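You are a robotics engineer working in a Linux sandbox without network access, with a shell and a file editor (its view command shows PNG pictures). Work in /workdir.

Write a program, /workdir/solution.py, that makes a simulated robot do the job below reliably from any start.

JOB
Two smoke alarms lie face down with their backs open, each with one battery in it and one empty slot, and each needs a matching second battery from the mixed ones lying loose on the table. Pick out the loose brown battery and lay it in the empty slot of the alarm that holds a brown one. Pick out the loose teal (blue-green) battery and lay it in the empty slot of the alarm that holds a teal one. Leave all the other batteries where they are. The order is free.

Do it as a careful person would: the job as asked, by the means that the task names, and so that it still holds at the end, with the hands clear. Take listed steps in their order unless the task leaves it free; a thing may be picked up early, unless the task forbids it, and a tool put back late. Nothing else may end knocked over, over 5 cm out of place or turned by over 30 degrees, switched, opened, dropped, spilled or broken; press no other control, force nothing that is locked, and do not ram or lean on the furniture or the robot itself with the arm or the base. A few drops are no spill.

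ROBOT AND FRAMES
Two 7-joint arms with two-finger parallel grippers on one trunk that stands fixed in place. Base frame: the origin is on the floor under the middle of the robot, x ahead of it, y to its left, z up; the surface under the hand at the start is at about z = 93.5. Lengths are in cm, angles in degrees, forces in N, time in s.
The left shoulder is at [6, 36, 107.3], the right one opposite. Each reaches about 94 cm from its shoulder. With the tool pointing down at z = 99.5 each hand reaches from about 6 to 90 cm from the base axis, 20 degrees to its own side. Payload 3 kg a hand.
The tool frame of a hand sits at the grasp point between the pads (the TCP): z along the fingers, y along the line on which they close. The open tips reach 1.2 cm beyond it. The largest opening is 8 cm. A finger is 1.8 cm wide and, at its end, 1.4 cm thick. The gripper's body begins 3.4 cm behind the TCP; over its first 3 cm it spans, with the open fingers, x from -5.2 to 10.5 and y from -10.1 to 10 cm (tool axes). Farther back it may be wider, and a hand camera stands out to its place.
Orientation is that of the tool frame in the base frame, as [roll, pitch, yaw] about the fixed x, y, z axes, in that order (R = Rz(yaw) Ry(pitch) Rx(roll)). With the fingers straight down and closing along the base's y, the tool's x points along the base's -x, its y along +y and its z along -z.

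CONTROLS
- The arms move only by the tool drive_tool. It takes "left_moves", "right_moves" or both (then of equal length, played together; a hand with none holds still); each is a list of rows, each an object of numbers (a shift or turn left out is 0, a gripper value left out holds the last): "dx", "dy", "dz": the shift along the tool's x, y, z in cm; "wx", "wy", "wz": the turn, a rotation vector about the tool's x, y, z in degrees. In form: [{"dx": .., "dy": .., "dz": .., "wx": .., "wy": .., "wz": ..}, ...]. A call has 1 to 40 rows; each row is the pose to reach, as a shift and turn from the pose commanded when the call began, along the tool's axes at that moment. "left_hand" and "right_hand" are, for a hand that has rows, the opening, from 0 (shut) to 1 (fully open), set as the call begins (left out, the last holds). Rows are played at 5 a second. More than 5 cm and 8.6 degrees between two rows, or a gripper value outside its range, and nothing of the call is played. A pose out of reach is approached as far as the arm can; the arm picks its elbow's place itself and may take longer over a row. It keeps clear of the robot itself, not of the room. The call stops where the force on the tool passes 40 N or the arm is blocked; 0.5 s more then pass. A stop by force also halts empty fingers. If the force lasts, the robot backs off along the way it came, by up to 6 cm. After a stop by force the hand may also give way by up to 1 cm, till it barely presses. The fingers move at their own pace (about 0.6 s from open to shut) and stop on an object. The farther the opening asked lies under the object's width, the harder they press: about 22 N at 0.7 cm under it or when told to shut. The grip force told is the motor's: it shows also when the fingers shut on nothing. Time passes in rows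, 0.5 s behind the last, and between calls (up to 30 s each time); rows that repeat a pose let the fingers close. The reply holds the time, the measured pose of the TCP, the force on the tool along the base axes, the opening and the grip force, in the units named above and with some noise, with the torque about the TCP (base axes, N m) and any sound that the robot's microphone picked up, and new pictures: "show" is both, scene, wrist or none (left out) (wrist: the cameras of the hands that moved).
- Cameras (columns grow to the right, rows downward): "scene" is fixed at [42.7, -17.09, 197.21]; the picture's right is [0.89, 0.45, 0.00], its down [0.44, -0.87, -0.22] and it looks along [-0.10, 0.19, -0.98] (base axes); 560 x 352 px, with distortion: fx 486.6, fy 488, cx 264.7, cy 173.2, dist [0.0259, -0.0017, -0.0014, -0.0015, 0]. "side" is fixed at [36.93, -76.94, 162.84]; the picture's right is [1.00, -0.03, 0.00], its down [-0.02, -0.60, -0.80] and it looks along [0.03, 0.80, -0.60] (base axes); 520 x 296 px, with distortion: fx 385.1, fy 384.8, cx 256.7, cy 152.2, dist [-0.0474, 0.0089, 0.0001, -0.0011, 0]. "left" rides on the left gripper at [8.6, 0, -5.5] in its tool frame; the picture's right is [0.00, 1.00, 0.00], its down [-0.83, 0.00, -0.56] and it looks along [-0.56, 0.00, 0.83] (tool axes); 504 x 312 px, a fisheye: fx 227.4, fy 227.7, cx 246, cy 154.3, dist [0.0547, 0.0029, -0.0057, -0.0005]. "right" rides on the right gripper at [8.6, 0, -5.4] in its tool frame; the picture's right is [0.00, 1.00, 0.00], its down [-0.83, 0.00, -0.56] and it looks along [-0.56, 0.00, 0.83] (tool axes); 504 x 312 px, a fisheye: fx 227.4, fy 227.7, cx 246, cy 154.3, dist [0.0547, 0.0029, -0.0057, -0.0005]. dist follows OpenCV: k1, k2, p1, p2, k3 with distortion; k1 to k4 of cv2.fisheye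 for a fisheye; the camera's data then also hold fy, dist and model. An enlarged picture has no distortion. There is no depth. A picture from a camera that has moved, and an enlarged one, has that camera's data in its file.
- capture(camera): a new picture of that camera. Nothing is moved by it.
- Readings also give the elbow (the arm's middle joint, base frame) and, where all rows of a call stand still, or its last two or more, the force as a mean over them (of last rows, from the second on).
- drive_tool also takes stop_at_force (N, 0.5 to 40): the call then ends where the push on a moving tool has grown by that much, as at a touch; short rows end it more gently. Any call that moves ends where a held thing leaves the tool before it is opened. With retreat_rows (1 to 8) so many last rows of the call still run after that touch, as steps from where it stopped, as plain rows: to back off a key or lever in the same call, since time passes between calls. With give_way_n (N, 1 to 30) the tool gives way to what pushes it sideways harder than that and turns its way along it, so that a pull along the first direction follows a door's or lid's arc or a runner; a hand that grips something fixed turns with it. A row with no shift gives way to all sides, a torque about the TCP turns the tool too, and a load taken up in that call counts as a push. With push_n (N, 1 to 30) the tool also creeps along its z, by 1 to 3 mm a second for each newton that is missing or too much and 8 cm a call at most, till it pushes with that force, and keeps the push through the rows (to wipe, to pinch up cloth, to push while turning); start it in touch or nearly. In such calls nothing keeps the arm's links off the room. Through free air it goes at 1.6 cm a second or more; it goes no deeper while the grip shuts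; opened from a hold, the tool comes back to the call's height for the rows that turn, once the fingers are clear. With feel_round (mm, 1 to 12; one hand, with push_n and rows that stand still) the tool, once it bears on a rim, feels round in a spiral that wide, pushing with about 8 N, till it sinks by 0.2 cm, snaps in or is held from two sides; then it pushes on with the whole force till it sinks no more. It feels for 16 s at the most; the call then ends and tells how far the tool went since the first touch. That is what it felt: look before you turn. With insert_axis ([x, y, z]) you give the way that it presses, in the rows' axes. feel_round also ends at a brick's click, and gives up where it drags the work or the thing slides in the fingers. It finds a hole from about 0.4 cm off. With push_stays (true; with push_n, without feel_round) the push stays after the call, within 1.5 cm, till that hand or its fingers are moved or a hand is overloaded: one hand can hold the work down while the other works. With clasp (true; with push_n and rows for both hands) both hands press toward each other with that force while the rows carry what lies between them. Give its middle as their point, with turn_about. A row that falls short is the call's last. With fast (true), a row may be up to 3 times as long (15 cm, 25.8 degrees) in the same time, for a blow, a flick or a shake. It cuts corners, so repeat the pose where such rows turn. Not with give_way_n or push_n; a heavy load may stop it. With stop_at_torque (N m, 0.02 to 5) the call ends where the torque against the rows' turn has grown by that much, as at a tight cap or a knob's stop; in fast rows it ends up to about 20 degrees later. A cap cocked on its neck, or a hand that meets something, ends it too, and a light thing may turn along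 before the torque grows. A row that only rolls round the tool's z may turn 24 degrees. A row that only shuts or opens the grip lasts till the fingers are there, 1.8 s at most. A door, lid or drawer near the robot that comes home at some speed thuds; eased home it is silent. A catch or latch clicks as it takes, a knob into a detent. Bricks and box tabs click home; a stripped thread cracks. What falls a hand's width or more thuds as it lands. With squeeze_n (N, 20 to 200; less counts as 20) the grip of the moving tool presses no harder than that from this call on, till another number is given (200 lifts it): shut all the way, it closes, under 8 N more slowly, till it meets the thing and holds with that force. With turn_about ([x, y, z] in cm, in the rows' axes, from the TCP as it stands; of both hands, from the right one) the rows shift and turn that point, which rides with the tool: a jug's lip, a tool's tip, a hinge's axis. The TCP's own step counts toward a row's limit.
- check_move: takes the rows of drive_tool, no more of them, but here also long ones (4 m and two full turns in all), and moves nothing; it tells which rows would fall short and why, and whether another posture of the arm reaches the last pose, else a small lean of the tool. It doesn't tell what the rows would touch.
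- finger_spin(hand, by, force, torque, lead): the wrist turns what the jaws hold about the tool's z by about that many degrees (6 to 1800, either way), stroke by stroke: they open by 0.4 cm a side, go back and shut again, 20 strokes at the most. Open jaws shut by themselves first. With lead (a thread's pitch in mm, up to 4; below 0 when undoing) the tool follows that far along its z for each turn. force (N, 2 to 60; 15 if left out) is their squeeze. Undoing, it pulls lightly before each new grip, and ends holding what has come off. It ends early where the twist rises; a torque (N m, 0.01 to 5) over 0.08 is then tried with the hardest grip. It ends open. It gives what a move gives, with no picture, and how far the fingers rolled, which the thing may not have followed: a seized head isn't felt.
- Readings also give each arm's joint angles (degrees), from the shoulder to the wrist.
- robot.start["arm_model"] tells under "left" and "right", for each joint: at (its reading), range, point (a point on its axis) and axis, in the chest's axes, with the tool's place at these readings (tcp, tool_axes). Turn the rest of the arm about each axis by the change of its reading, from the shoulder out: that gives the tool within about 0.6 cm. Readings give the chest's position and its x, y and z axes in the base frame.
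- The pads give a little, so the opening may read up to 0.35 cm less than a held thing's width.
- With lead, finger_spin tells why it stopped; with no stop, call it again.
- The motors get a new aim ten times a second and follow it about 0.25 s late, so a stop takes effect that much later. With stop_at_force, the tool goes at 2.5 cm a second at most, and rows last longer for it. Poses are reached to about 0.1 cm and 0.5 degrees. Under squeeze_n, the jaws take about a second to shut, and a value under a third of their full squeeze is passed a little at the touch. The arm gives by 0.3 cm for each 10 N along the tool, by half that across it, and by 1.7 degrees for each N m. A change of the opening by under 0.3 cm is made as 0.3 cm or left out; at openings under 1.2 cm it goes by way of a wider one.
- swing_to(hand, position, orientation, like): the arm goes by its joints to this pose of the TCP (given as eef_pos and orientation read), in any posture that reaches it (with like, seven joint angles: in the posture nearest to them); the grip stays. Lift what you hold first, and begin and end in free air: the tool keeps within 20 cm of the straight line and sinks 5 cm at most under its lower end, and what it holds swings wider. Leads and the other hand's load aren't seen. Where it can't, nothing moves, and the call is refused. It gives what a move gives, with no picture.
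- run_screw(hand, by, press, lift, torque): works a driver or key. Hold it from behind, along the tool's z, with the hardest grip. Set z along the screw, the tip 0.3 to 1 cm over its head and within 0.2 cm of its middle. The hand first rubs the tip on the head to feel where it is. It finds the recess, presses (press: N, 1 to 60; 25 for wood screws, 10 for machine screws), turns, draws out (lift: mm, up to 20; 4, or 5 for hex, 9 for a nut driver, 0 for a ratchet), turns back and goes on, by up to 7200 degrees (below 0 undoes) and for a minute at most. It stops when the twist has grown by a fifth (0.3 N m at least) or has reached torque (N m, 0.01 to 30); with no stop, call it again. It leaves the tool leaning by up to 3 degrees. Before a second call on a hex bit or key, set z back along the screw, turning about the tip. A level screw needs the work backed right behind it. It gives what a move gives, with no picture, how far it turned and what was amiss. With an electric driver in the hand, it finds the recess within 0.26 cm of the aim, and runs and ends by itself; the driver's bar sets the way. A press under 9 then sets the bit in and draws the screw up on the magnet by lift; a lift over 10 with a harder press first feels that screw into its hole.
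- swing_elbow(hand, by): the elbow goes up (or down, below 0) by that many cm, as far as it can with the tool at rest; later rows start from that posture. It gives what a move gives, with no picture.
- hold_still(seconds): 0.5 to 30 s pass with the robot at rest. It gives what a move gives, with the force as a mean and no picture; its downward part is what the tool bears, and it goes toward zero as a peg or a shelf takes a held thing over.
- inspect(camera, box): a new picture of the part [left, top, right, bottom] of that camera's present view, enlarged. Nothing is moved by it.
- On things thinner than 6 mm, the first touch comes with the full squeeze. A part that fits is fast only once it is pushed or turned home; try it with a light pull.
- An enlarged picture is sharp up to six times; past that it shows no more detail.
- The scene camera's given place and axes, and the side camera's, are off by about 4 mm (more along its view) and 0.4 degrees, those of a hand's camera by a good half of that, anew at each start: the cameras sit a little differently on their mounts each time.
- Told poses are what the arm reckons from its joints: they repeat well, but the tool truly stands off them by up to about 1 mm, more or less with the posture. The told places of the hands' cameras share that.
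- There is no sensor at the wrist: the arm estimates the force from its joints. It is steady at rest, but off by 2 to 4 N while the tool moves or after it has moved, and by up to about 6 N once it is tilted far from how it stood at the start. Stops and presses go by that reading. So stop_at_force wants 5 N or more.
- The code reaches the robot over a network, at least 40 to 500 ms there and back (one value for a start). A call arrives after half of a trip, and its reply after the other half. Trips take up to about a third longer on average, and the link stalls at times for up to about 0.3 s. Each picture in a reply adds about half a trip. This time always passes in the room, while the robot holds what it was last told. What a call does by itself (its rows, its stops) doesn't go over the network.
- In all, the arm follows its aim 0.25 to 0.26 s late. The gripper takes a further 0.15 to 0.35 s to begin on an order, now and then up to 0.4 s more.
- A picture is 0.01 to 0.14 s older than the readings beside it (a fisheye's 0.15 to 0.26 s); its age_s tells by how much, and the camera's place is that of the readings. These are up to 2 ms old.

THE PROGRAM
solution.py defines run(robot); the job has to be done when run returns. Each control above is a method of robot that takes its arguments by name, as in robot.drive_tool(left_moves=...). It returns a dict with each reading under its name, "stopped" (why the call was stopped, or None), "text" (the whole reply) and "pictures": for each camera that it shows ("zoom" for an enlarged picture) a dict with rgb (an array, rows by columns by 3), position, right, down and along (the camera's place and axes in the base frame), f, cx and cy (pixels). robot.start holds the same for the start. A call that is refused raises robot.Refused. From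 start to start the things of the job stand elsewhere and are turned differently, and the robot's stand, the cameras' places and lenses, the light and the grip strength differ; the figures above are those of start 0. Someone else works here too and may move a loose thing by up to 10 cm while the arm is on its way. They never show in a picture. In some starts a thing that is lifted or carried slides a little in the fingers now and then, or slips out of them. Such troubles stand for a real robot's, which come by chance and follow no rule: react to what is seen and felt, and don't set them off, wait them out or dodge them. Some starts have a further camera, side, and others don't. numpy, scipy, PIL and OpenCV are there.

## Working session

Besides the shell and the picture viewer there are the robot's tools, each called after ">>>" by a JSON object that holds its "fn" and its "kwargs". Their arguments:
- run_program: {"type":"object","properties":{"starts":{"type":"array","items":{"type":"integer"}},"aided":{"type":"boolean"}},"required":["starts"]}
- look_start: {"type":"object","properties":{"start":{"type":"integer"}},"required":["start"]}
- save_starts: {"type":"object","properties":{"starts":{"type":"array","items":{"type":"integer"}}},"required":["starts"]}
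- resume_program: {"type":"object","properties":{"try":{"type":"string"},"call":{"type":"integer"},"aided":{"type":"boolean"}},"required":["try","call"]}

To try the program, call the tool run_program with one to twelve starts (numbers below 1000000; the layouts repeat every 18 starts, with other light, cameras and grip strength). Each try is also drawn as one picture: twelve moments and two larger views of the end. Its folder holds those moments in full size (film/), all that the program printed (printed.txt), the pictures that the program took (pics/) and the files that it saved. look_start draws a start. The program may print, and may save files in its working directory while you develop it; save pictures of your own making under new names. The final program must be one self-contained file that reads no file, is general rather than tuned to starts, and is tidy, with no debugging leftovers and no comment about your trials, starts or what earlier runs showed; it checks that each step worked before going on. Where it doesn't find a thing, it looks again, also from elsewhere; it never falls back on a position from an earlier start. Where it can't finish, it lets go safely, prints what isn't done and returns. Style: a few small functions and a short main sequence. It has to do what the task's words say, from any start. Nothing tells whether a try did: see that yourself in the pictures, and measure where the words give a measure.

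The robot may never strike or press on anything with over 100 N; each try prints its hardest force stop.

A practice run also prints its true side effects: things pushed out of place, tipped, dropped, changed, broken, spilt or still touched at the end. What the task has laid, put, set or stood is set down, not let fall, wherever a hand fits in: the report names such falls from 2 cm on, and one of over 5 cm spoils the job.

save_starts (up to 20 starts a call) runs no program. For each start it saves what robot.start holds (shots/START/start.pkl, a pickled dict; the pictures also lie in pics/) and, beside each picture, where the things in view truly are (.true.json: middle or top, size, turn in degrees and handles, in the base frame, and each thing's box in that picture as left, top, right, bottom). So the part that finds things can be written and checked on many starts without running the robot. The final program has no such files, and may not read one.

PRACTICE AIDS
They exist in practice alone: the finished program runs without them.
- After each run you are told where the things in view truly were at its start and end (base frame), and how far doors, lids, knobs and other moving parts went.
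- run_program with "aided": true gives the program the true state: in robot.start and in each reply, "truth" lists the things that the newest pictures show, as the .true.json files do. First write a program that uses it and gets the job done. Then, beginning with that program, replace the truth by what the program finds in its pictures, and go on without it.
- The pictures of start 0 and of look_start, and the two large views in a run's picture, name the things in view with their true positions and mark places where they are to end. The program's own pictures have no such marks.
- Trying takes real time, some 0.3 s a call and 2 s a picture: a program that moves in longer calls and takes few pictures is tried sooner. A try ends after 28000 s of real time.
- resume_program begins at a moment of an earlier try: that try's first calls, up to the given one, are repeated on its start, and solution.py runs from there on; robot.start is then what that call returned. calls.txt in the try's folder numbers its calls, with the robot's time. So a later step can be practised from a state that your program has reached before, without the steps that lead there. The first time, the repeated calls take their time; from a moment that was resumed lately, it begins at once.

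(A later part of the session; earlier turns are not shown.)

```bash
cd /workdir; cat > base.py <<'E'
import numpy as np, cv2, pickle
from scipy.spatial.transform import Rotation as Rot

def down(yaw, lean=0.0):
    """tool pointing down; yaw 0 = camera on the robot's side"""
    return Rot.from_euler('z', yaw, degrees=True).as_matrix() @ np.diag([-1., 1, -1]) @ Rot.from_euler('y', lean, degrees=True).as_matrix()

class Arm:
    def __init__(s, robot, side):
        s.robot, s.side = robot, side
        s.read(robot.start)
    def read(s, r):
        s.r = r
        s.p = np.array(r[s.side + '_eef_pos'], float)
        s.R = Rot.from_euler('xyz', r[s.side + '_orientation'], degrees=True).as_matrix()
        s.gap = r[s.side + '_finger_gap']
        s.F = np.array(r[s.side + '_contact_force'])
        return r
    def rows(s, p, R, step=3.0, turn=7.0):
        d = s.R.T @ (np.array(p) - s.p)
        w = Rot.from_matrix(s.R.T @ R).as_rotvec(degrees=True)
        n = int(max(1, np.ceil(np.linalg.norm(d) / step), np.ceil(np.linalg.norm(w) / turn)))
        return [dict(zip(('dx', 'dy', 'dz', 'wx', 'wy', 'wz'), map(float, np.r_[d, w] * k / n))) for k in range(1, n + 1)]
    def move(s, p, R=None, hand=None, step=3.0, hold=0, **kw):
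        rows = s.rows(p, s.R if R is None else R, step)
        rows += [rows[-1]] * hold
        a = {s.side + '_moves': rows}
        if hand is not None: a[s.side + '_hand'] = hand
        r = s.read(s.robot.drive_tool(**a, **kw))
        print(s.side, 'to', np.round(p, 2), 'at', s.p, r[s.side + '_orientation'], 'gap', s.gap, 'F', s.F, r['stopped'], 't', r['time_s'])
        return r
def thing(r, name):
    return [t for t in r['truth'] if t['name'] == name][0]
E
cat base.py > solution.py; cat >> solution.py <<'E'
def run(robot):
    print(type(robot.start['truth']))
    tr = robot.start['truth']
    print(tr if not isinstance(tr, list) else tr[0])
    R = Arm(robot, 'right'); L = Arm(robot, 'left')
    for arm, c in ((R, (50, -15)), (L, (50, 10))):
        home = arm.p.copy()
        arm.move([c[0], c[1] + 1.5, 115], down(0))
        arm.move([c[0] + 3, c[1] + 1.5, 106], down(0), hold=1, show='wrist')
        r = robot.inspect(camera=arm.side, box=[150, 30, 350, 230]); print({k: v for k, v in r['pictures']['zoom'].items() if k != 'rgb'}, r['pictures']['zoom']['rgb'].shape); print(r['text'])
        arm.move([c[0] + 8.6, c[1] + 2.9, 104], down(0), hold=1, show='wrist')
        r = robot.inspect(camera=arm.side, box=[150, 0, 350, 160])
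        arm.move([c[0], c[1] + 2.9, 106], down(90 if arm is R else -90), hold=1, show='wrist')
        r = robot.inspect(camera=arm.side, box=[150, 60, 350, 220])
        arm.move(home, down(0))
    R.move([33, -4, 110], down(0), hold=1, show='wrist')
    robot.inspect(camera='right', box=[150, 30, 350, 200])
    robot.capture(camera='scene')
    robot.inspect(camera='scene', box=[200, 130, 400, 330])
E
```

```text
(no output)
```

>>> {"fn": "run_program", "kwargs": {"starts": [0], "aided": true}}

```text
start 0: the program ran to its end; ended at 38 s after 20 calls; force stops 0; side effects: none; picture: runs/002_start0/film.png
truly, at the start (base frame, cm): alarm four outer battery middle [27.7, -3.9, 94.2], turned -51.0 degrees; alarm four outer battery slot top [50.1, -12.1, 96.3], turned -90.0 degrees; alarm six outer battery middle [34.6, -4.4, 94.2], turned -83.0 degrees; alarm six outer battery slot top [50.1, 12.9, 96.3], turned -90.0 degrees; load button middle [62.4, 20.4, 95.8], slid to -0.0 (shut 0.0, open 0.2); battery tester middle [65.0, 22.0, 95.4], turned -86.0 degrees; alarm six inner battery middle [49.9, 11.3, 97.0], turned -180.0 degrees; alarm six outer battery slot spring middle [47.5, 12.9, 96.9], slid to -0.0 (shut 0.0, open 0.4); alarm back plate middle [60.0, -33.0, 93.8], turned -90.0 degrees; number six smoke alarm middle [50.0, 10.0, 95.8], turned -90.0 degrees; number five smoke alarm middle [77.0, -36.5, 96.0], turned -78.0 degrees; new battery box left clip middle [73.4, -52.1, 97.9], turned to -0.0 degrees (shut 0.0, open 95.0); number four smoke alarm middle [50.0, -15.0, 95.8], turned -90.0 degrees; alarm four inner battery middle [49.9, -13.7, 97.0], turned -180.0 degrees; alarm five test button middle [80.8, -35.0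, 96.2], slid to -0.0 (shut 0.0, open 0.1); alarm back plate middle [75.0, 5.0, 93.8], turned -90.0 degrees
truly, at the end (base frame, cm): alarm four outer battery middle [27.7, -3.9, 94.2], turned -51.0 degrees; alarm four outer battery slot top [50.1, -12.1, 96.3], turned -90.0 degrees; alarm six outer battery middle [34.6, -4.4, 94.2], turned -83.0 degrees; alarm six outer battery slot top [50.1, 12.9, 96.3], turned -90.0 degrees; new battery middle [33.0, -15.0, 94.2], turned -20.0 degrees; spent battery middle [45.0, -2.5, 94.2], turned -50.0 degrees; rechargeable battery middle [33.0, 10.0, 94.2], turned 30.0 degrees; alarm four outer battery slot spring middle [47.5, -12.1, 96.9], slid to -0.0 (shut 0.0, open 0.4); alarm four inner battery middle [49.9, -13.7, 97.0], turned -180.0 degrees; number four smoke alarm middle [50.0, -15.0, 95.8], turned -90.0 degrees; tester cradle spring middle [62.8, 16.9, 96.4], slid to -0.0 (shut 0.0, open 0.4); number six smoke alarm middle [50.0, 10.0, 95.8], turned -90.0 degrees; alarm six outer battery slot spring middle [47.5, 12.9, 96.9], slid to -0.0 (shut 0.0, open 0.4); load button middle [62.4, 20.4, 95.8], slid to -0.0 (shut 0.0, open 0.2); alarm six inner battery middle [49.9, 11.3, 97.0], turned -180.0 degrees; tester needle middle [65.1, 25.3, 95.9], turned to 0.0 degrees (shut 0.0, open 92.0)
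truly, parts that move: load button slides from 0 (shut) to 2 (open) mm: -0 at the start, -0 to -0 on the way, -0 at the end; alarm six outer battery slot spring slides from 0 (shut) to 4 (open) mm: -0 at the start, -0 to -0 on the way, -0 at the end; new battery box left clip turns from 0 (shut) to 95 (open) degrees: -0 at the start, -0 to -0 on the way, -0 at the end; alarm five test button slides from 0 (shut) to 1 (open) mm: -0 at the start, -0 to -0 on the way, -0 at the end; alarm four outer battery slot spring slides from 0 (shut) to 4 (open) mm: -0 at the start, -0 to -0 on the way, -0 at the end; alarm four inner battery slot spring slides from 0 (shut) to 4 (open) mm: 2 at the start, 2 to 2 on the way, 2 at the end; alarm six inner battery slot spring slides from 0 (shut) to 4 (open) mm: 2.1 at the start, 2.1 to 2.1 on the way, 2.1 at the end; tester needle turns from 0 (shut) to 92 (open) degrees: 0 at the start, 0 to 0 on the way, 0 at the end
<class 'list'>
{'name': 'alarm four outer battery', 'centre': [27.7, -3.9, 94.2], 'size': [5.0, 1.4, 1.4], 'yaw': -51.0, 'tilt': 0, 'foot_top_z': [93.5, 94.9]}
right to [ 50.  -13.5 115. ] at [ 49.95 -13.51 114.96] [-179.9, 0.0, -180.0] gap 8.0 F [-0.7 -0.3  2. ] None t 2.5
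right to [ 53.  -13.5 106. ] at [ 53.05 -13.45 106.02] [-180.0, 0.0, -180.0] gap 8.0 F [-1.4 -0.1  1.6] None t 4.4
{'position': array([ 44.38, -13.61, 111.53]), 'right': array([ 2.e-04,  1.e+00, -9.e-04]), 'down': array([8.276e-01, 3.000e-04, 5.613e-01]), 'along': array([ 0.5613, -0.0009, -0.8276]), 'f': 492.9, 'cx': 240.4, 'cy': 319.0, 'age_s': 0.188} (504, 504, 3)
2.17 times; it has an f, cx and cy of its own
right to [ 58.6 -12.1 104. ] at [ 58.59 -12.15 103.97] [-180.0, -0.1, -180.0] gap 8.0 F [-0.2  0.2  1.9] None t 6.9
right to [ 50.  -12.1 106. ] at [ 50.01 -12.04 106.03] [-179.9, 0.3, -89.8] gap 8.0 F [0.2 0.  2.5] None t 11.5
right to [ 58.77 -34.82 122.8 ] at [ 58.67 -34.84 122.9 ] [-179.9, 0.1, 179.8] gap 8.0 F [-0.5 -0.5  2.2] None t 15.9
left to [ 50.   11.5 115. ] at [ 49.98  11.44 115.01] [179.9, 0.0, -179.9] gap 8.0 F [-0.7  1.6  0.3] None t 18.0
left to [ 53.   11.5 106. ] at [ 53.04  11.59 105.98] [180.0, 0.0, -179.9] gap 8.0 F [0.9 3.  0.4] None t 19.9
{'position': array([ 44.45,  11.53, 111.54]), 'right': array([-0.    ,  1.    , -0.0013]), 'down': array([8.277e-01, 7.000e-04, 5.612e-01]), 'along': array([ 0.5612, -0.001 , -0.8277]), 'f': 492.9, 'cx': 240.4, 'cy': 319.0, 'age_s': 0.205} (504, 504, 3)
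2.17 times; it has an f, cx and cy of its own
left to [ 58.6  12.9 104. ] at [ 58.55  12.85 104.03] [180.0, -0.1, -180.0] gap 8.0 F [ 0.7  2.8 -1. ] None t 22.4
left to [ 50.   12.9 106. ] at [ 49.99  12.93 106.  ] [179.8, 0.0, 89.8] gap 8.0 F [ 4.   2.1 -1. ] None t 26.9
left to [ 60.88  19.59 121.67] at [ 60.98  19.71 121.66] [-179.9, 0.0, -179.8] gap 8.0 F [ 2.5  2.3 -2.6] None t 31.2
right to [ 33  -4 110] at [ 33.02  -4.01 109.97] [-179.9, 0.1, 179.8] gap 8.0 F [-0.7  1.2  2.1] None t 35.4
```

```bash
cd /workdir; ls runs/002_start0 runs/002_start0/pics; cat runs/002_start0/calls.txt | cut -c1-200; cat > mm.py <<'E'
import sys,cv2,numpy as np
# mm.py out cols cellw files...
out,cols,w=sys.argv[1],int(sys.argv[2]),int(sys.argv[3])
ims=[]
for f in sys.argv[4:]:
    im=cv2.imread(f); im=cv2.resize(im,(w,int(im.shape[0]*w/im.shape[1])),interpolation=cv2.INTER_CUBIC if im.shape[1]<w else cv2.INTER_AREA)
    cv2.putText(im,f.replace('runs/','').replace('pics/','').replace('.png',''),(3,14),0,0.45,(0,255,255),1)
    ims.append(im)
rows=[]
for i in range(0,len(ims),cols):
    r=ims[i:i+cols]; h=max(a.shape[0] for a in r)
    R=np.zeros((h,w*cols,3),np.uint8)
    for k,a in enumerate(r): R[:a.shape[0],k*w:(k+1)*w]=a
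    rows.append(R)
cv2.imwrite(out,np.vstack(rows))
E
python3 mm.py v/a.png 3 600 runs/002_start0/pics/*zoom.png
```

```text
runs/002_start0:
calls.txt
film
film.png
pics
printed.txt
solution.py

runs/002_start0/pics:
000_left.json
000_left.png
000_right.json
000_right.png
000_scene.json
000_scene.png
000_side.json
000_side.png
002_right.json
002_right.png
003_zoom.json
003_zoom.png
005_right.json
005_right.png
006_zoom.json
006_zoom.png
007_right.json
007_right.png
009_zoom.json
009_zoom.png
013_left.json
013_left.png
014_zoom.json
014_zoom.png
015_left.json
015_left.png
016_zoom.json
016_zoom.png
017_left.json
017_left.png
019_zoom.json
019_zoom.png
021_right.json
021_right.png
023_zoom.json
023_zoom.png
024_scene.json
024_scene.png
025_zoom.json
025_zoom.png
1 2.5 s drive_tool
2 4.4 s drive_tool
3 5.0 s inspect
4 6.9 s drive_tool
5 7.6 s inspect
6 11.5 s drive_tool
7 12.1 s inspect
8 15.9 s drive_tool
9 18.0 s drive_tool
10 19.9 s drive_tool
11 20.5 s inspect
12 22.4 s drive_tool
13 23.0 s inspect
14 26.9 s drive_tool
15 27.5 s inspect
16 31.2 s drive_tool
17 35.4 s drive_tool
18 36.0 s inspect
19 36.6 s capture
20 37.2 s inspect
```

View /workdir/v/a.png

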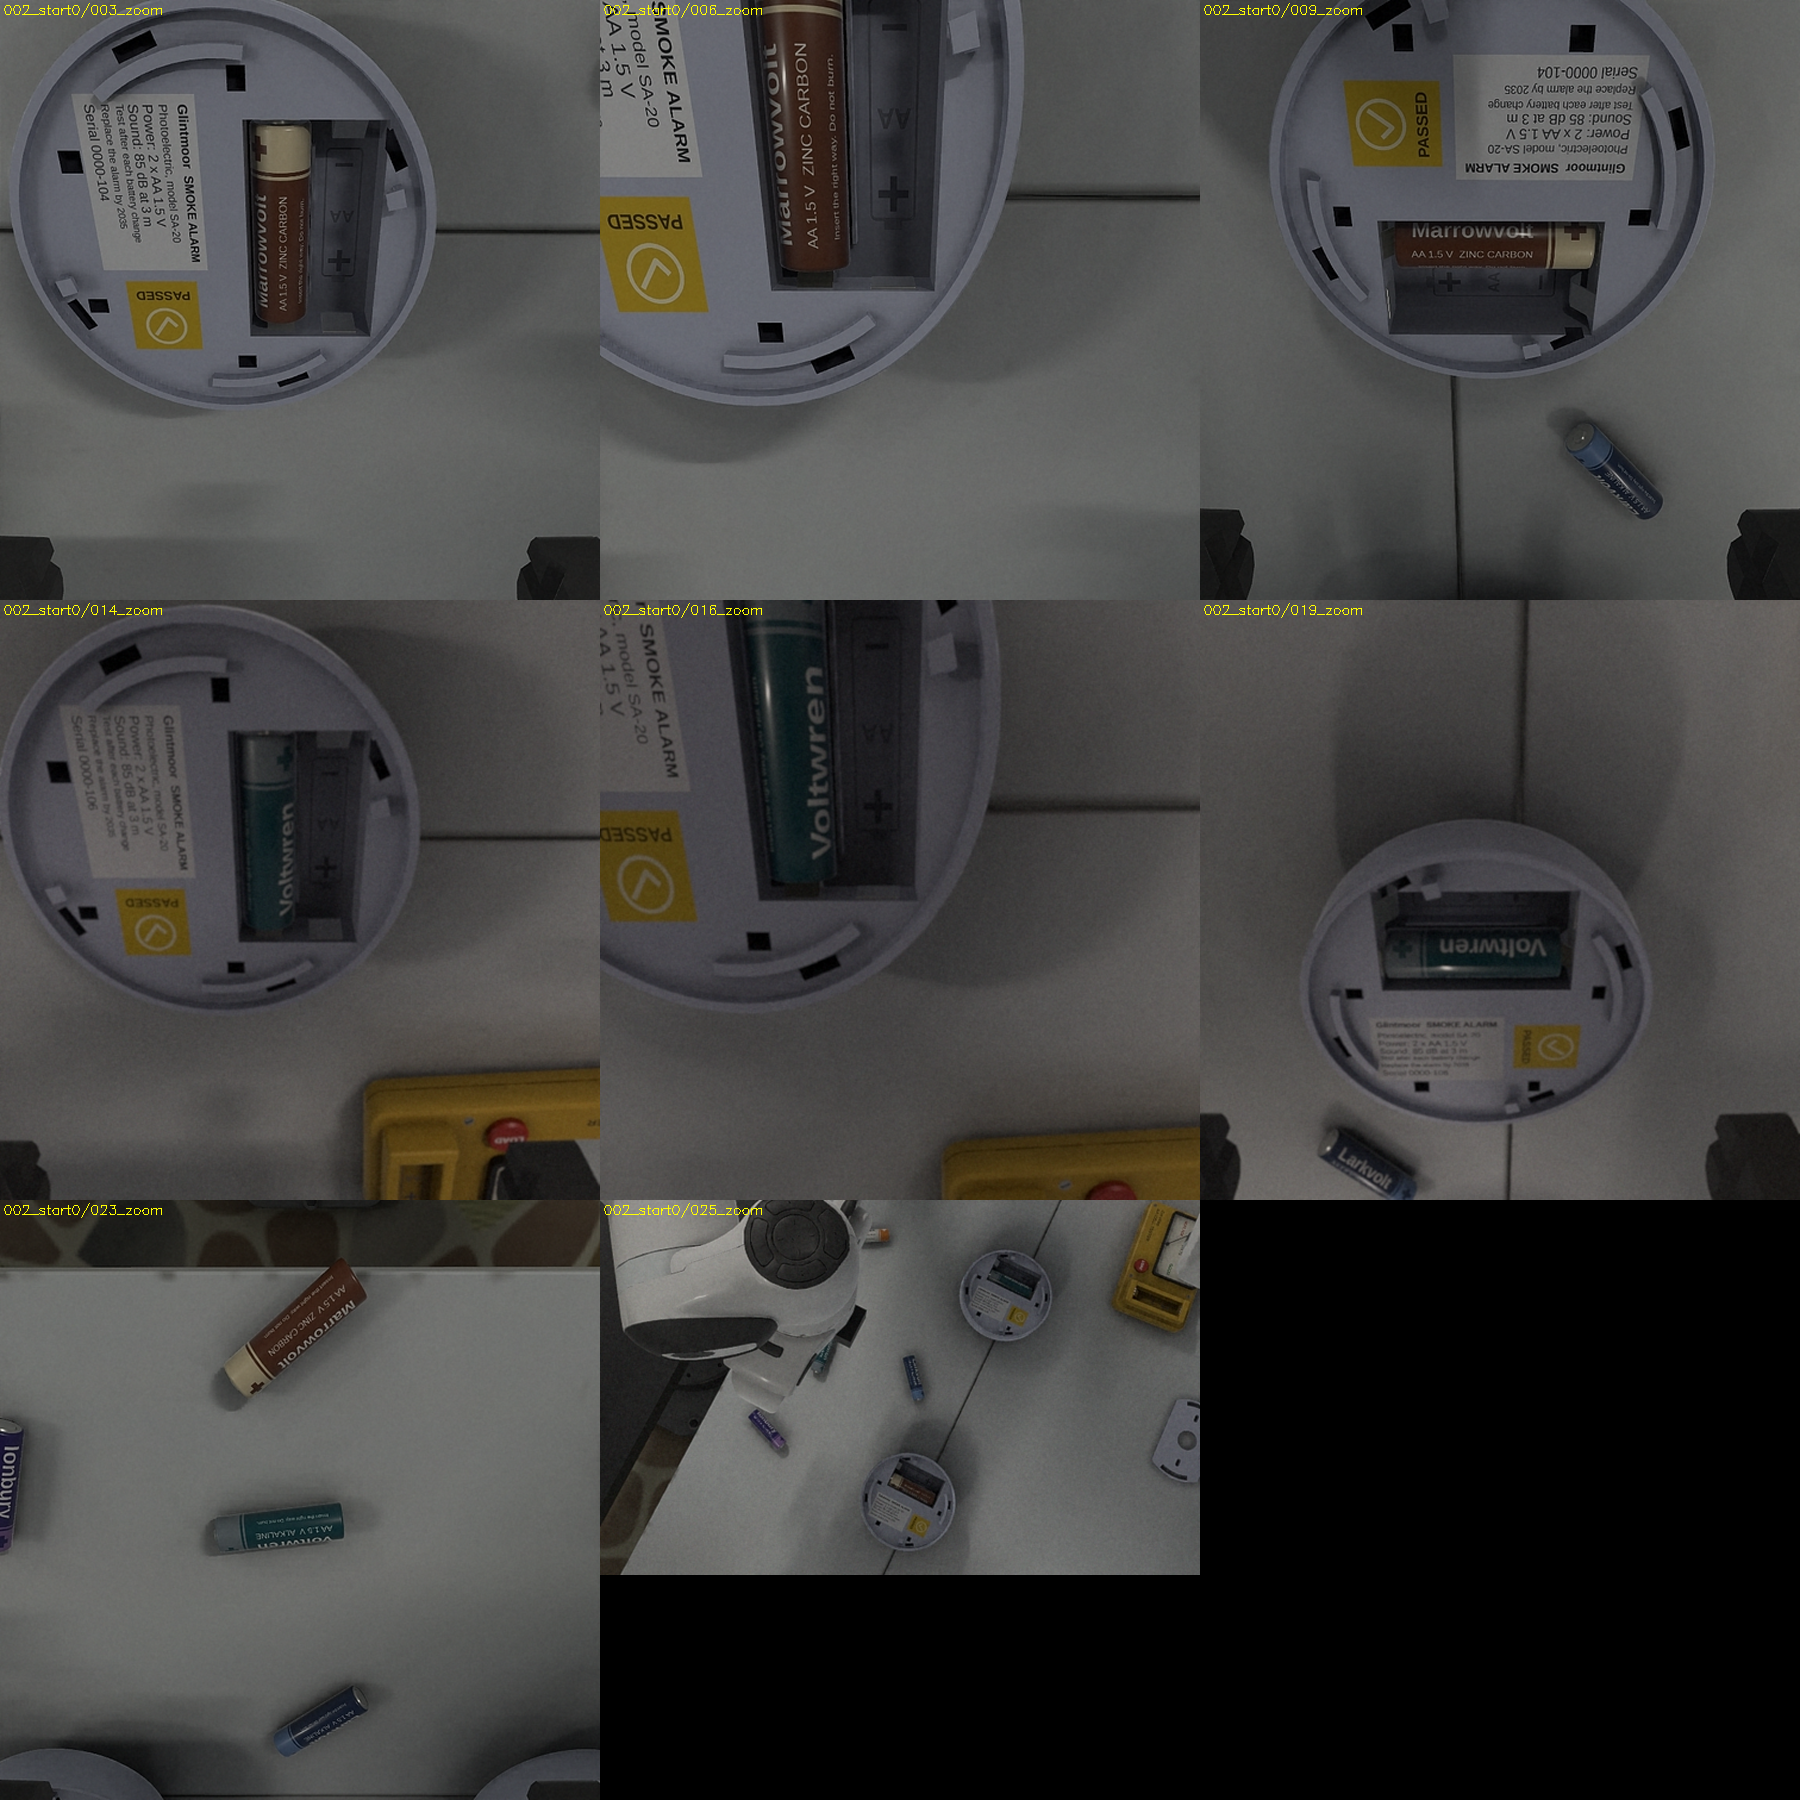

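```bash
cd /workdir; cat >> base.py <<'E'
def project(pic, P):
    P = np.atleast_2d(P) - pic['position']
    x, y, z = P @ pic['right'], P @ pic['down'], P @ pic['along']
    k = pic.get('dist', np.zeros(5))
    if pic.get('model') == 'fisheye':
        r = np.maximum(np.hypot(x, y), 1e-9); t = np.arctan2(r, z)
        s = t * (1 + k[0]*t**2 + k[1]*t**4 + k[2]*t**6 + k[3]*t**8) / r
        x, y = x * s, y * s
    else:
        x, y = x / z, y / z; q = x*x + y*y
        s = 1 + k[0]*q + k[1]*q*q + k[4]*q**3
        x, y = x*s + 2*k[2]*x*y + k[3]*(q + 2*x*x), y*s + k[2]*(q + 2*y*y) + 2*k[3]*x*y
    return np.c_[pic['f'] * x + pic['cx'], pic.get('fy', pic['f']) * y + pic['cy']]
def zoom(arm, P, half=42):
    pic = arm.robot.capture(camera=arm.side)['pictures'][arm.side]
    u, v = project(pic, P)[0]
    u = np.clip(u, half, 504 - half); v = np.clip(v, half, 312 - half)
    return arm.robot.inspect(camera=arm.side, box=[int(u-half), int(v-half), int(u+half), int(v+half)])
E
cat base.py > solution.py; cat >> solution.py <<'E'
def run(robot):
    R = Arm(robot, 'right')
    R.move([50, -12, 112], down(0))
    R.move([47.5, -10, 101.5], down(90), hold=1)
    zoom(R, [47.7, -12.1, 97])
    R.move([52.6, -10, 101.5], down(90), hold=1)
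    zoom(R, [52.6, -12.1, 97])
    R.move([50.1, -6, 101.5], down(90), hold=1)
    zoom(R, [50.1, -12.6, 97], 80)
    R.move([53.5, -12.1, 101.5], down(0), hold=1)
    zoom(R, [52.6, -12.1, 97])
    zoom(R, [47.7, -12.1, 97])
    R.move([56.3, -12.1, 101.5], down(0), hold=1)
    zoom(R, [47.7, -12.1, 97])
    R.move([40, -12.1, 105], down(0), hold=4, hand=0.18)
    zoom(R, R.p, 50)
    R.move([40, -12.1, 105], down(0), hold=4, hand=0)
    zoom(R, R.p, 50)
    R.move([45, -12.1, 110], down(0), hold=4, hand=0.18)
    L = Arm(robot, 'left')
    r = robot.capture(camera='side')['pictures']['side']
    u, v = project(r, R.p)[0]
    robot.inspect(camera='side', box=[int(u-30), int(v-40), int(u+30), int(v+20)])
E
```

```text
(no output)
```

>>> {"fn": "run_program", "kwargs": {"starts": [0], "aided": true}}

```text
start 0: the program ran to its end; ended at 32 s after 27 calls; force stops 0; side effects: none; picture: runs/003_start0/film.png
truly, at the start (base frame, cm): alarm four outer battery middle [27.7, -3.9, 94.2], turned -51.0 degrees; alarm four outer battery slot top [50.1, -12.1, 96.3], turned -90.0 degrees; alarm six outer battery middle [34.6, -4.4, 94.2], turned -83.0 degrees; alarm six outer battery slot top [50.1, 12.9, 96.3], turned -90.0 degrees; load button middle [62.4, 20.4, 95.8], slid to -0.0 (shut 0.0, open 0.2); battery tester middle [65.0, 22.0, 95.4], turned -86.0 degrees; alarm six inner battery middle [49.9, 11.3, 97.0], turned -180.0 degrees; alarm six outer battery slot spring middle [47.5, 12.9, 96.9], slid to -0.0 (shut 0.0, open 0.4); alarm back plate middle [60.0, -33.0, 93.8], turned -90.0 degrees; number six smoke alarm middle [50.0, 10.0, 95.8], turned -90.0 degrees; number five smoke alarm middle [77.0, -36.5, 96.0], turned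 -78.0 degrees; new battery box left clip middle [73.4, -52.1, 97.9], turned to -0.0 degrees (shut 0.0, open 95.0); number four smoke alarm middle [50.0, -15.0, 95.8], turned -90.0 degrees; alarm four inner battery middle [49.9, -13.7, 97.0], turned -180.0 degrees; alarm five test button middle [80.8, -35.0, 96.2], slid to -0.0 (shut 0.0, open 0.1); alarm back plate middle [75.0, 5.0, 93.8], turned -90.0 degrees
truly, at the end (base frame, cm): alarm four outer battery middle [27.7, -3.9, 94.2], turned -51.0 degrees; alarm four outer battery slot top [50.1, -12.1, 96.3], turned -90.0 degrees; alarm six outer battery middle [34.6, -4.4, 94.2], turned -83.0 degrees; alarm six outer battery slot top [50.1, 12.9, 96.3], turned -90.0 degrees; alarm four outer battery slot spring middle [47.5, -12.1, 96.9], slid to -0.0 (shut 0.0, open 0.4); alarm four inner battery middle [49.9, -13.7, 97.0], turned -180.0 degrees; number four smoke alarm middle [50.0, -15.0, 95.8], turned -90.0 degrees; spent battery middle [45.0, -2.5, 94.2], turned -50.0 degrees; new battery middle [33.0, -15.0, 94.2], turned -20.0 degrees; tester cradle spring middle [62.8, 16.9, 96.4], slid to -0.0 (shut 0.0, open 0.4); load button middle [62.4, 20.4, 95.8], slid to -0.0 (shut 0.0, open 0.2); number six smoke alarm middle [50.0, 10.0, 95.8], turned -90.0 degrees; tester needle middle [65.1, 25.3, 95.9], turned to 0.0 degrees (shut 0.0, open 92.0); battery tester middle [65.0, 22.0, 95.4], turned -86.0 degrees; alarm six inner battery middle [49.9, 11.3, 97.0], turned -180.0 degrees; alarm six outer battery slot spring middle [47.5, 12.9, 96.9], slid to -0.0 (shut 0.0, open 0.4)
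truly, parts that move: load button slides from 0 (shut) to 2 (open) mm: -0 at the start, -0 to -0 on the way, -0 at the end; alarm six outer battery slot spring slides from 0 (shut) to 4 (open) mm: -0 at the start, -0 to -0 on the way, -0 at the end; new battery box left clip turns from 0 (shut) to 95 (open) degrees: -0 at the start, -0 to -0 on the way, -0 at the end; alarm five test button slides from 0 (shut) to 1 (open) mm: -0 at the start, -0 to -0 on the way, -0 at the end; alarm four outer battery slot spring slides from 0 (shut) to 4 (open) mm: -0 at the start, -0 to -0 on the way, -0 at the end; alarm four inner battery slot spring slides from 0 (shut) to 4 (open) mm: 2 at the start, 2 to 2 on the way, 2 at the end; tester cradle spring slides from 0 (shut) to 4 (open) mm: -0 at the start, -0 to -0 on the way, -0 at the end; tester needle turns from 0 (shut) to 92 (open) degrees: 0 at the start, 0 to 0 on the way, 0 at the end
right to [ 50 -12 112] at [ 49.98 -12.01 111.95] [-179.9, 0.0, -180.0] gap 8.0 F [-1.  -0.4  2.1] None t 2.5
right to [ 47.5 -10.  101.5] at [ 47.52  -9.98 101.52] [179.9, -0.2, -90.0] gap 8.0 F [-0.2  0.2  2. ] None t 6.2
right to [ 52.6 -10.  101.5] at [ 52.59 -10.01 101.53] [-179.9, 0.4, -90.0] gap 8.0 F [0.  0.  1.4] None t 9.0
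right to [ 50.1  -6.  101.5] at [ 50.09  -6.03 101.48] [179.9, -0.2, -90.1] gap 8.0 F [-0.3  0.4  1.4] None t 11.7
right to [ 53.5 -12.1 101.5] at [ 53.51 -12.01 101.53] [179.8, 0.0, -179.9] gap 8.0 F [0.1 0.1 1.8] None t 16.6
right to [ 56.3 -12.1 101.5] at [ 56.29 -12.17 101.48] [179.8, 0.0, -179.8] gap 8.0 F [-0.4 -0.5 -0.1] None t 20.3
right to [ 40.  -12.1 105. ] at [ 40.02 -11.99 104.93] [-179.7, 0.1, 179.8] gap 1.4 F [0.2 0.  0.4] None t 24.4
right to [ 40.  -12.1 105. ] at [ 39.98 -12.09 105.02] [-179.7, 0.1, 179.8] gap 0.0 F [-0.4 -0.2  0.7] None t 27.5
right to [ 45.  -12.1 110. ] at [ 45.   -12.11 110.03] [179.8, -0.1, -179.6] gap 1.4 F [ 0.1 -0.1  1.3] None t 31.0
```

```bash
cd /workdir; python3 mm.py v/a.png 3 504 runs/003_start0/pics/*zoom.png
```

```text
(no output)
```

View /workdir/v/a.png

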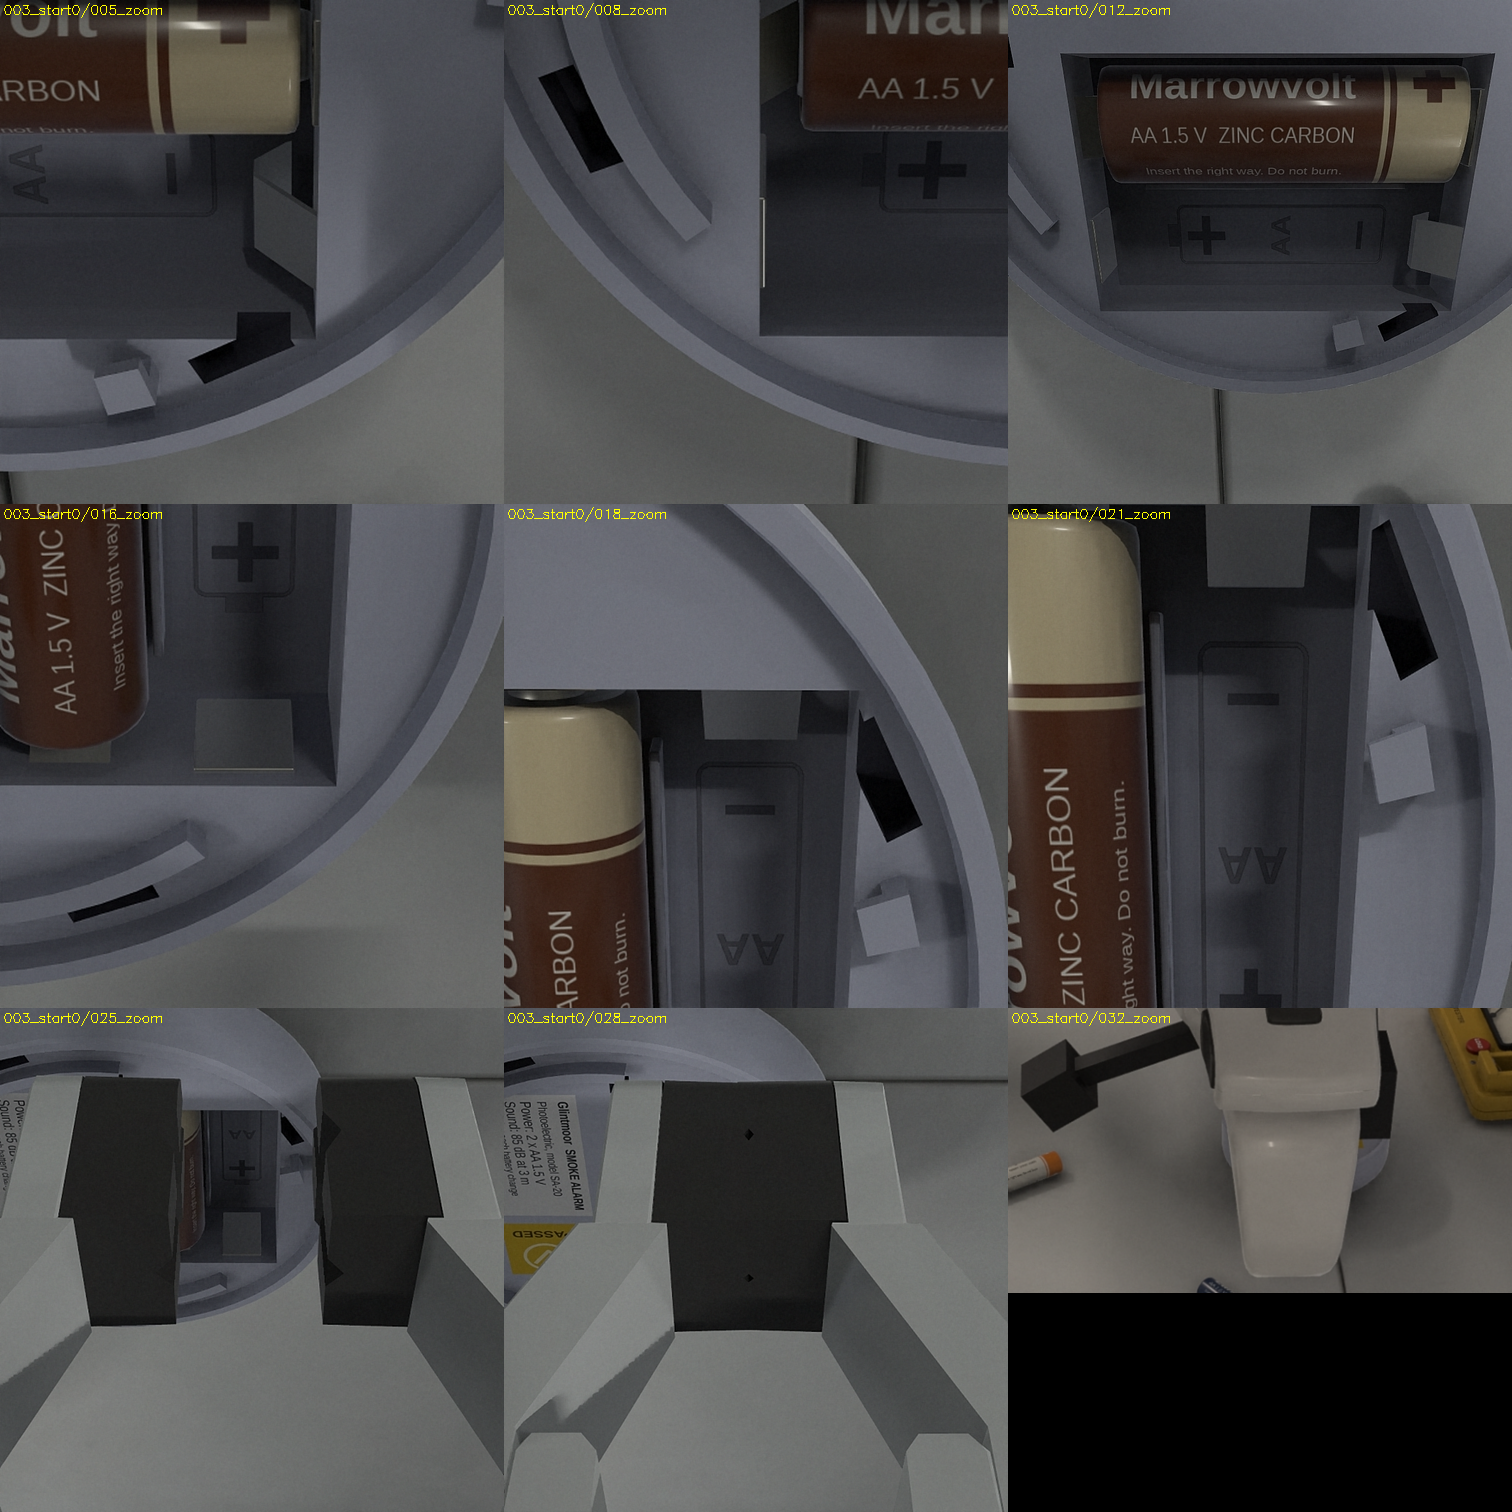

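```bash
cd /workdir; cat > dev.py <<'E'
import json, cv2, numpy as np, glob, pickle
def load(path):
    path = path.replace('.png', '')
    d = json.load(open(path + '.json'))
    p = {k: (np.array(v, float) if isinstance(v, list) else v) for k, v in d.items()}
    p['rgb'] = cv2.imread(path + '.png')[:, :, ::-1].copy()
    return p
def save(path, rgb): cv2.imwrite(path, np.clip(rgb, 0, 255).astype(np.uint8)[:, :, ::-1] if rgb.ndim == 3 else np.clip(rgb, 0, 255).astype(np.uint8))
E
cat > t1.py <<'E'
from dev import *; from base import project
def ortho(p, c, z, half=5.5, res=70):
    n = int(2*half*res); g = (np.arange(n) + .5)/res - half
    X, Y = np.meshgrid(g, -g)
    uv = project(p, np.c_[X.ravel()+c[0], Y.ravel()+c[1], np.full(n*n, z)]).astype(np.float32).reshape(n, n, 2)
    im = cv2.remap(p['rgb'], uv[..., 0], uv[..., 1], cv2.INTER_CUBIC)
    im = np.clip(im*1.5,0,255).astype(np.uint8)
    for k in range(-5, 6):
        t = int((k+half)*res)
        for m in range(-5,6):
            cv2.drawMarker(im, (t, int((m+half)*res)), (255, 0, 0), cv2.MARKER_CROSS, 8 if k or m else 20)
    return im
a = ortho(load('runs/002_start0/pics/003_zoom'), (50, -15), 97.8)
b = ortho(load('runs/002_start0/pics/009_zoom'), (50, -15), 97.8)
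save('v/a.png', np.hstack([a, b]))
E
python3 t1.py
```

```text
(no output)
```

View /workdir/v/a.png

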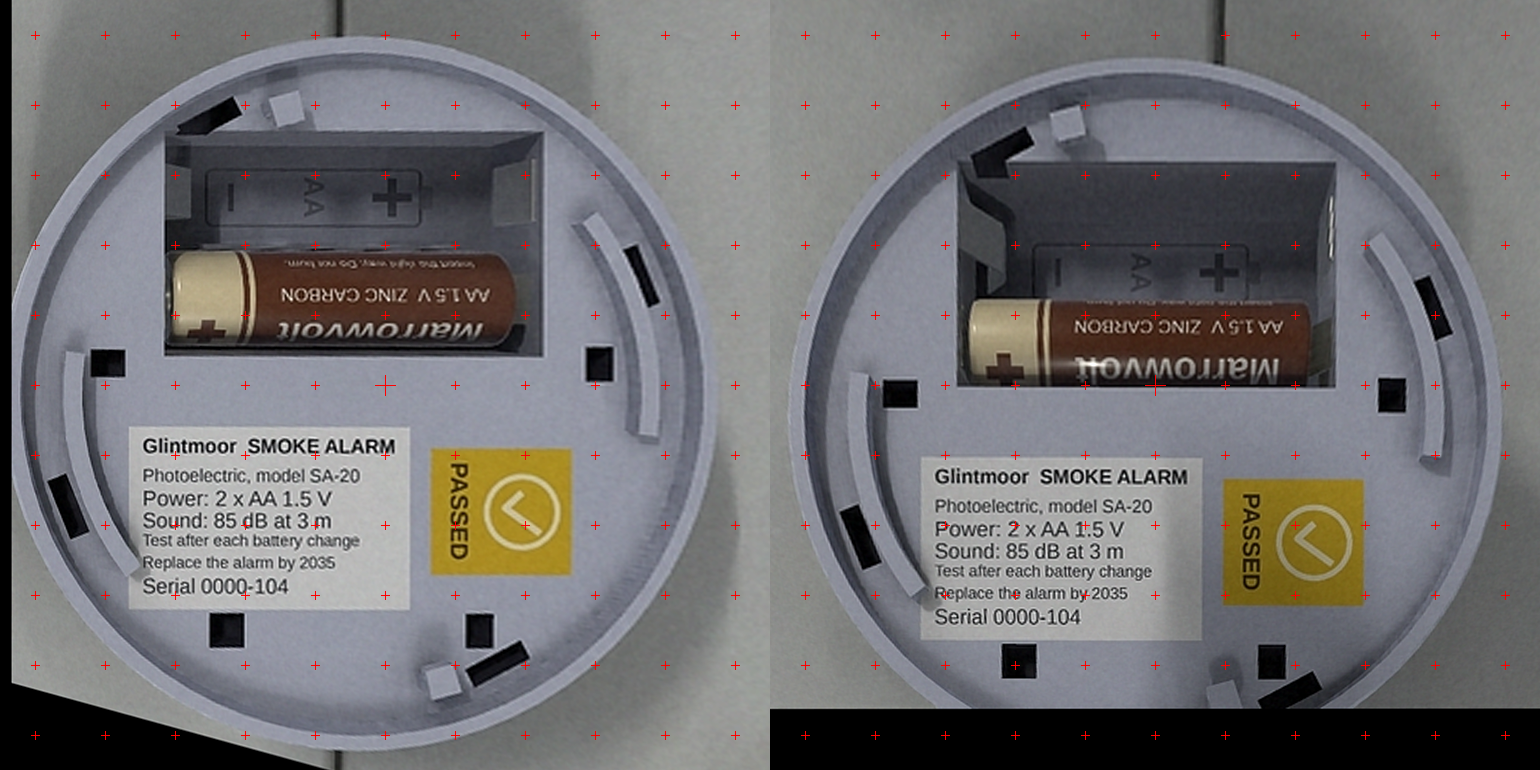

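```bash
cd /workdir; cat base.py > solution.py; cat >> solution.py <<'E'
def tell(arm, names):
    r = arm.robot.capture(camera=arm.side)
    for t in r['truth']:
        if any(t['name'] == n for n in names): print('   TRUE', t['name'], t.get('centre'), t.get('yaw'), t.get('tilt'), t.get('now'))
def run(robot):
    names = ['alarm four outer battery', 'alarm four outer battery slot spring', 'number four smoke alarm']
    R = Arm(robot, 'right')
    b = thing(robot.start, names[0]); c = np.array(b['centre']); yaw = b['yaw']
    R.move([42, -25, 97], down(0), hand=0)
    R.move([42, -25, 95.3], down(0), hold=2)
    R.move([42, -25, 94.2], down(0), step=0.1, stop_at_force=5)
    R.move([42, -25, 101], down(0))
    R.move([50, -16.5, 101], down(0))
    R.move([50, -16.5, 99.6], down(0), hold=2)
    R.move([50, -16.5, 98.4], down(0), step=0.1, stop_at_force=5)
    R.move([50, -16.5, 104], down(0), hand=0.3)
    R.move([c[0], c[1], 104], down(yaw))
    R.move([c[0], c[1], 97], down(yaw))
    R.move([c[0], c[1], 95.1], down(yaw), step=0.5, hold=1)
    r = R.move([c[0], c[1], 95.1], down(yaw), hand=0, hold=5); print(r['text'])
    zoom(R, c, 50)
    R.move([c[0], c[1], 101], down(yaw), step=1.5)
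    tell(R, names)
    R.move([50.05, -12.1, 101], down(0), step=2)
    R.move([50.05, -12.1, 100], down(0), hold=1)
    zoom(R, [50, -12.1, 98.5], 60); tell(R, names)
    R.move([50.05, -12.1, 99.0], down(0), step=0.1, stop_at_force=5)
    zoom(R, [50, -12.1, 98.5], 60); tell(R, names)
    R.move(R.p + [0, 0, 0.05], down(0), hand=0.24, hold=3)
    zoom(R, [50, -12.1, 98.], 60); tell(R, names)
    R.move([50.05, -12.1, 102], down(0))
    R.move([50.1, -7, 102], down(90), hand=0, hold=1)
    zoom(R, [50, -12.1, 97.5], 70); tell(R, names)
    R.move([49.3, -12.4, 100.3], down(90), hold=1)
    r = R.move([49.3, -12.4, 98.3], down(90), step=0.1, stop_at_force=15); print(r['text'])
    tell(R, names)
    R.move([49.3, -12.4, 102], down(90))
    R.move([50.1, -7, 102], down(90), hand=0, hold=1)
    zoom(R, [50, -12.1, 97.5], 70); tell(R, names)
E
```

```text
(no output)
```

>>> {"fn": "run_program", "kwargs": {"starts": [0], "aided": true}}

```text
start 0: the program ran to its end; ended at 61 s after 42 calls; force stops 0; side effects: alarm was pushed out of place; picture: runs/004_start0/film.png
truly, at the start (base frame, cm): alarm four outer battery middle [27.7, -3.9, 94.2], turned -51.0 degrees; alarm four outer battery slot top [50.1, -12.1, 96.3], turned -90.0 degrees; alarm six outer battery middle [34.6, -4.4, 94.2], turned -83.0 degrees; alarm six outer battery slot top [50.1, 12.9, 96.3], turned -90.0 degrees; load button middle [62.4, 20.4, 95.8], slid to -0.0 (shut 0.0, open 0.2); battery tester middle [65.0, 22.0, 95.4], turned -86.0 degrees; alarm six inner battery middle [49.9, 11.3, 97.0], turned -180.0 degrees; alarm six outer battery slot spring middle [47.5, 12.9, 96.9], slid to -0.0 (shut 0.0, open 0.4); alarm back plate middle [60.0, -33.0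, 93.8], turned -90.0 degrees; number six smoke alarm middle [50.0, 10.0, 95.8], turned -90.0 degrees; number five smoke alarm middle [77.0, -36.5, 96.0], turned -78.0 degrees; new battery box left clip middle [73.4, -52.1, 97.9], turned to -0.0 degrees (shut 0.0, open 95.0); number four smoke alarm middle [50.0, -15.0, 95.8], turned -90.0 degrees; alarm four inner battery middle [49.9, -13.7, 97.0], turned -180.0 degrees; alarm five test button middle [80.8, -35.0, 96.2], slid to -0.0 (shut 0.0, open 0.1); alarm back plate middle [75.0, 5.0, 93.8], turned -90.0 degrees
truly, at the end (base frame, cm): alarm four outer battery middle [50.3, -12.1, 96.0], turned -13.0 degrees; alarm four outer battery slot top [50.3, -13.0, 95.1], turned -100.0 degrees; alarm six outer battery middle [34.6, -4.4, 94.2], turned -83.0 degrees; alarm six outer battery slot top [50.1, 12.9, 96.3], turned -90.0 degrees; alarm four inner battery middle [49.9, -13.7, 96.6], turned 175.0 degrees; alarm four outer battery slot spring middle [47.7, -12.3, 95.4], slid to -0.0 (shut 0.0, open 0.4); alarm four inner battery slot spring middle [52.7, -14.0, 96.9], slid to 0.22 (shut 0.0, open 0.4); number four smoke alarm middle [49.9, -15.5, 96.6], turned -100.0 degrees; spent battery middle [45.0, -2.5, 94.2], turned -50.0 degrees; number six smoke alarm middle [50.0, 10.0, 95.8], turned -90.0 degrees; alarm six inner battery middle [49.9, 11.3, 97.0], turned -180.0 degrees; new battery middle [33.0, -15.0, 94.2], turned -20.0 degrees; alarm six outer battery slot spring middle [47.5, 12.9, 96.9], slid to -0.0 (shut 0.0, open 0.4); rechargeable battery middle [33.0, 10.0, 94.2], turned 30.0 degrees; load button middle [62.4, 20.4, 95.8], slid to -0.0 (shut 0.0, open 0.2); battery tester middle [65.0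, 22.0, 95.4], turned -86.0 degrees
truly, parts that move: load button slides from 0 (shut) to 2 (open) mm: -0 at the start, -0 to -0 on the way, -0 at the end; alarm six outer battery slot spring slides from 0 (shut) to 4 (open) mm: -0 at the start, -0 to -0 on the way, -0 at the end; new battery box left clip turns from 0 (shut) to 95 (open) degrees: -0 at the start, -0 to -0 on the way, -0 at the end; alarm five test button slides from 0 (shut) to 1 (open) mm: -0 at the start, -0 to -0 on the way, -0 at the end; alarm four outer battery slot spring slides from 0 (shut) to 4 (open) mm: -0 at the start, -0 to -0 on the way, -0 at the end; alarm six test button slides from 0 (shut) to 1 (open) mm: -0 at the start, -0 to -0 on the way, -0 at the end; alarm four inner battery slot spring slides from 0 (shut) to 4 (open) mm: 2.2 at the start, 2.2 to 2.2 on the way, 2.2 at the end
-0.0
   TRUE number four smoke alarm [50.1, -15.3, 96.1] -90.0 8 None
right to [ 50.09 -12.13  99.11] at [ 50.11 -12.12  99.09] [-179.9, -0.1, 179.6] gap 1.91 F [-0.1  0.4  2.5] None t 41.1
   TRUE alarm four outer battery [50.3, -12.4, 97.4] -3.0 22 None
   TRUE alarm four outer battery slot spring [47.6, -12.5, 96.9] None None -0.0
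   TRUE number four smoke alarm [50.1, -15.5, 96.0] -91.0 4 None
right to [ 50.05 -12.1  102.  ] at [ 49.96 -12.13 101.95] [-179.9, -0.1, -179.8] gap 1.91 F [-0.1  0.1  1. ] None t 44.0
right to [ 50.1  -7.  102. ] at [ 50.14  -6.93 102.05] [-180.0, 0.2, -89.9] gap 0.0 F [-0.1 -0.3  1.4] None t 47.7
   TRUE alarm four outer battery [50.2, -12.6, 97.5] -2.0 23 None
   TRUE alarm four outer battery slot spring [47.6, -12.6, 96.9] None None -0.0
   TRUE number four smoke alarm [50.0, -15.5, 95.8] -91.0 0 None
right to [ 49.3 -12.4 100.3] at [ 49.28 -12.49 100.29] [-180.0, 0.3, -90.1] gap 0.0 F [-1.4  0.8  1.1] None t 51.0
right to [ 49.3 -12.4  98.3] at [ 49.35 -12.38  98.41] [-179.7, -0.2, -90.0] gap 0.0 F [-1.   0.2  5.5] None t 55.9
time_s: 55.9
left_eef_pos: [60.87, 19.59, 121.68]
left_orientation: [180.0, 0.0, -180.0]
left_contact_force: [0.0, 1.2, -1.5]
left_moment: [-0.05, 0.12, -0.09]
left_finger_gap: 8.0
left_grip_force: 0.1
left_joint angles: [11.5, 2.1, 5.2, 94.5, -0.2, 83.5, 16.8]
left_elbow: [15.0, 33.4, 138.59]
right_eef_pos: [49.35, -12.38, 98.41]
right_orientation: [-179.7, -0.2, -90.0]
right_contact_force: [-1.0, 0.2, 5.5]
right_moment: [-0.06, -0.09, 0.07]
right_finger_gap: 0.0
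right_grip_force: 17.0
right_joint angles: [11.0, -2.7, 17.6, 135.6, 0.8, 46.8, -61.9]
right_elbow: [11.8, -32.3, 139.2]
right joints allow a turn about the tool's z of: [180.0, -140.0]
chest position: [-0.02, 0.01, 107.28]
chest axes: [[1.0, 0.0, 0.0001], [0.0, 1.0, 0.0], [-0.0001, 0.0, 1.0]]
   TRUE alarm four outer battery [50.4, -12.1, 96.0] -13.0 30 None
   TRUE alarm four outer battery slot spring [47.7, -12.3, 95.4] None None -0.0
   TRUE number four smoke alarm [49.9, -15.5, 96.6] -99.0 39 None
right to [ 49.3 -12.4 102. ] at [ 49.25 -12.36 101.94] [179.5, 0.1, -90.1] gap 0.0 F [-0.2  0.   1.5] None t 57.8
right to [ 50.1  -7.  102. ] at [ 50.14  -6.98 101.93] [-179.9, -0.2, -90.0] gap 0.0 F [-0.3  1.3  1.5] None t 59.3
   TRUE alarm four outer battery [50.3, -12.1, 96.0] -13.0 30 None
   TRUE alarm four outer battery slot spring [47.7, -12.3, 95.4] None None -0.0
   TRUE number four smoke alarm [49.9, -15.5, 96.6] -100.0 39 None
```

```bash
cd /workdir; python3 mm.py v/a.png 3 450 runs/004_start0/pics/*zoom.png
```

```text
(no output)
```

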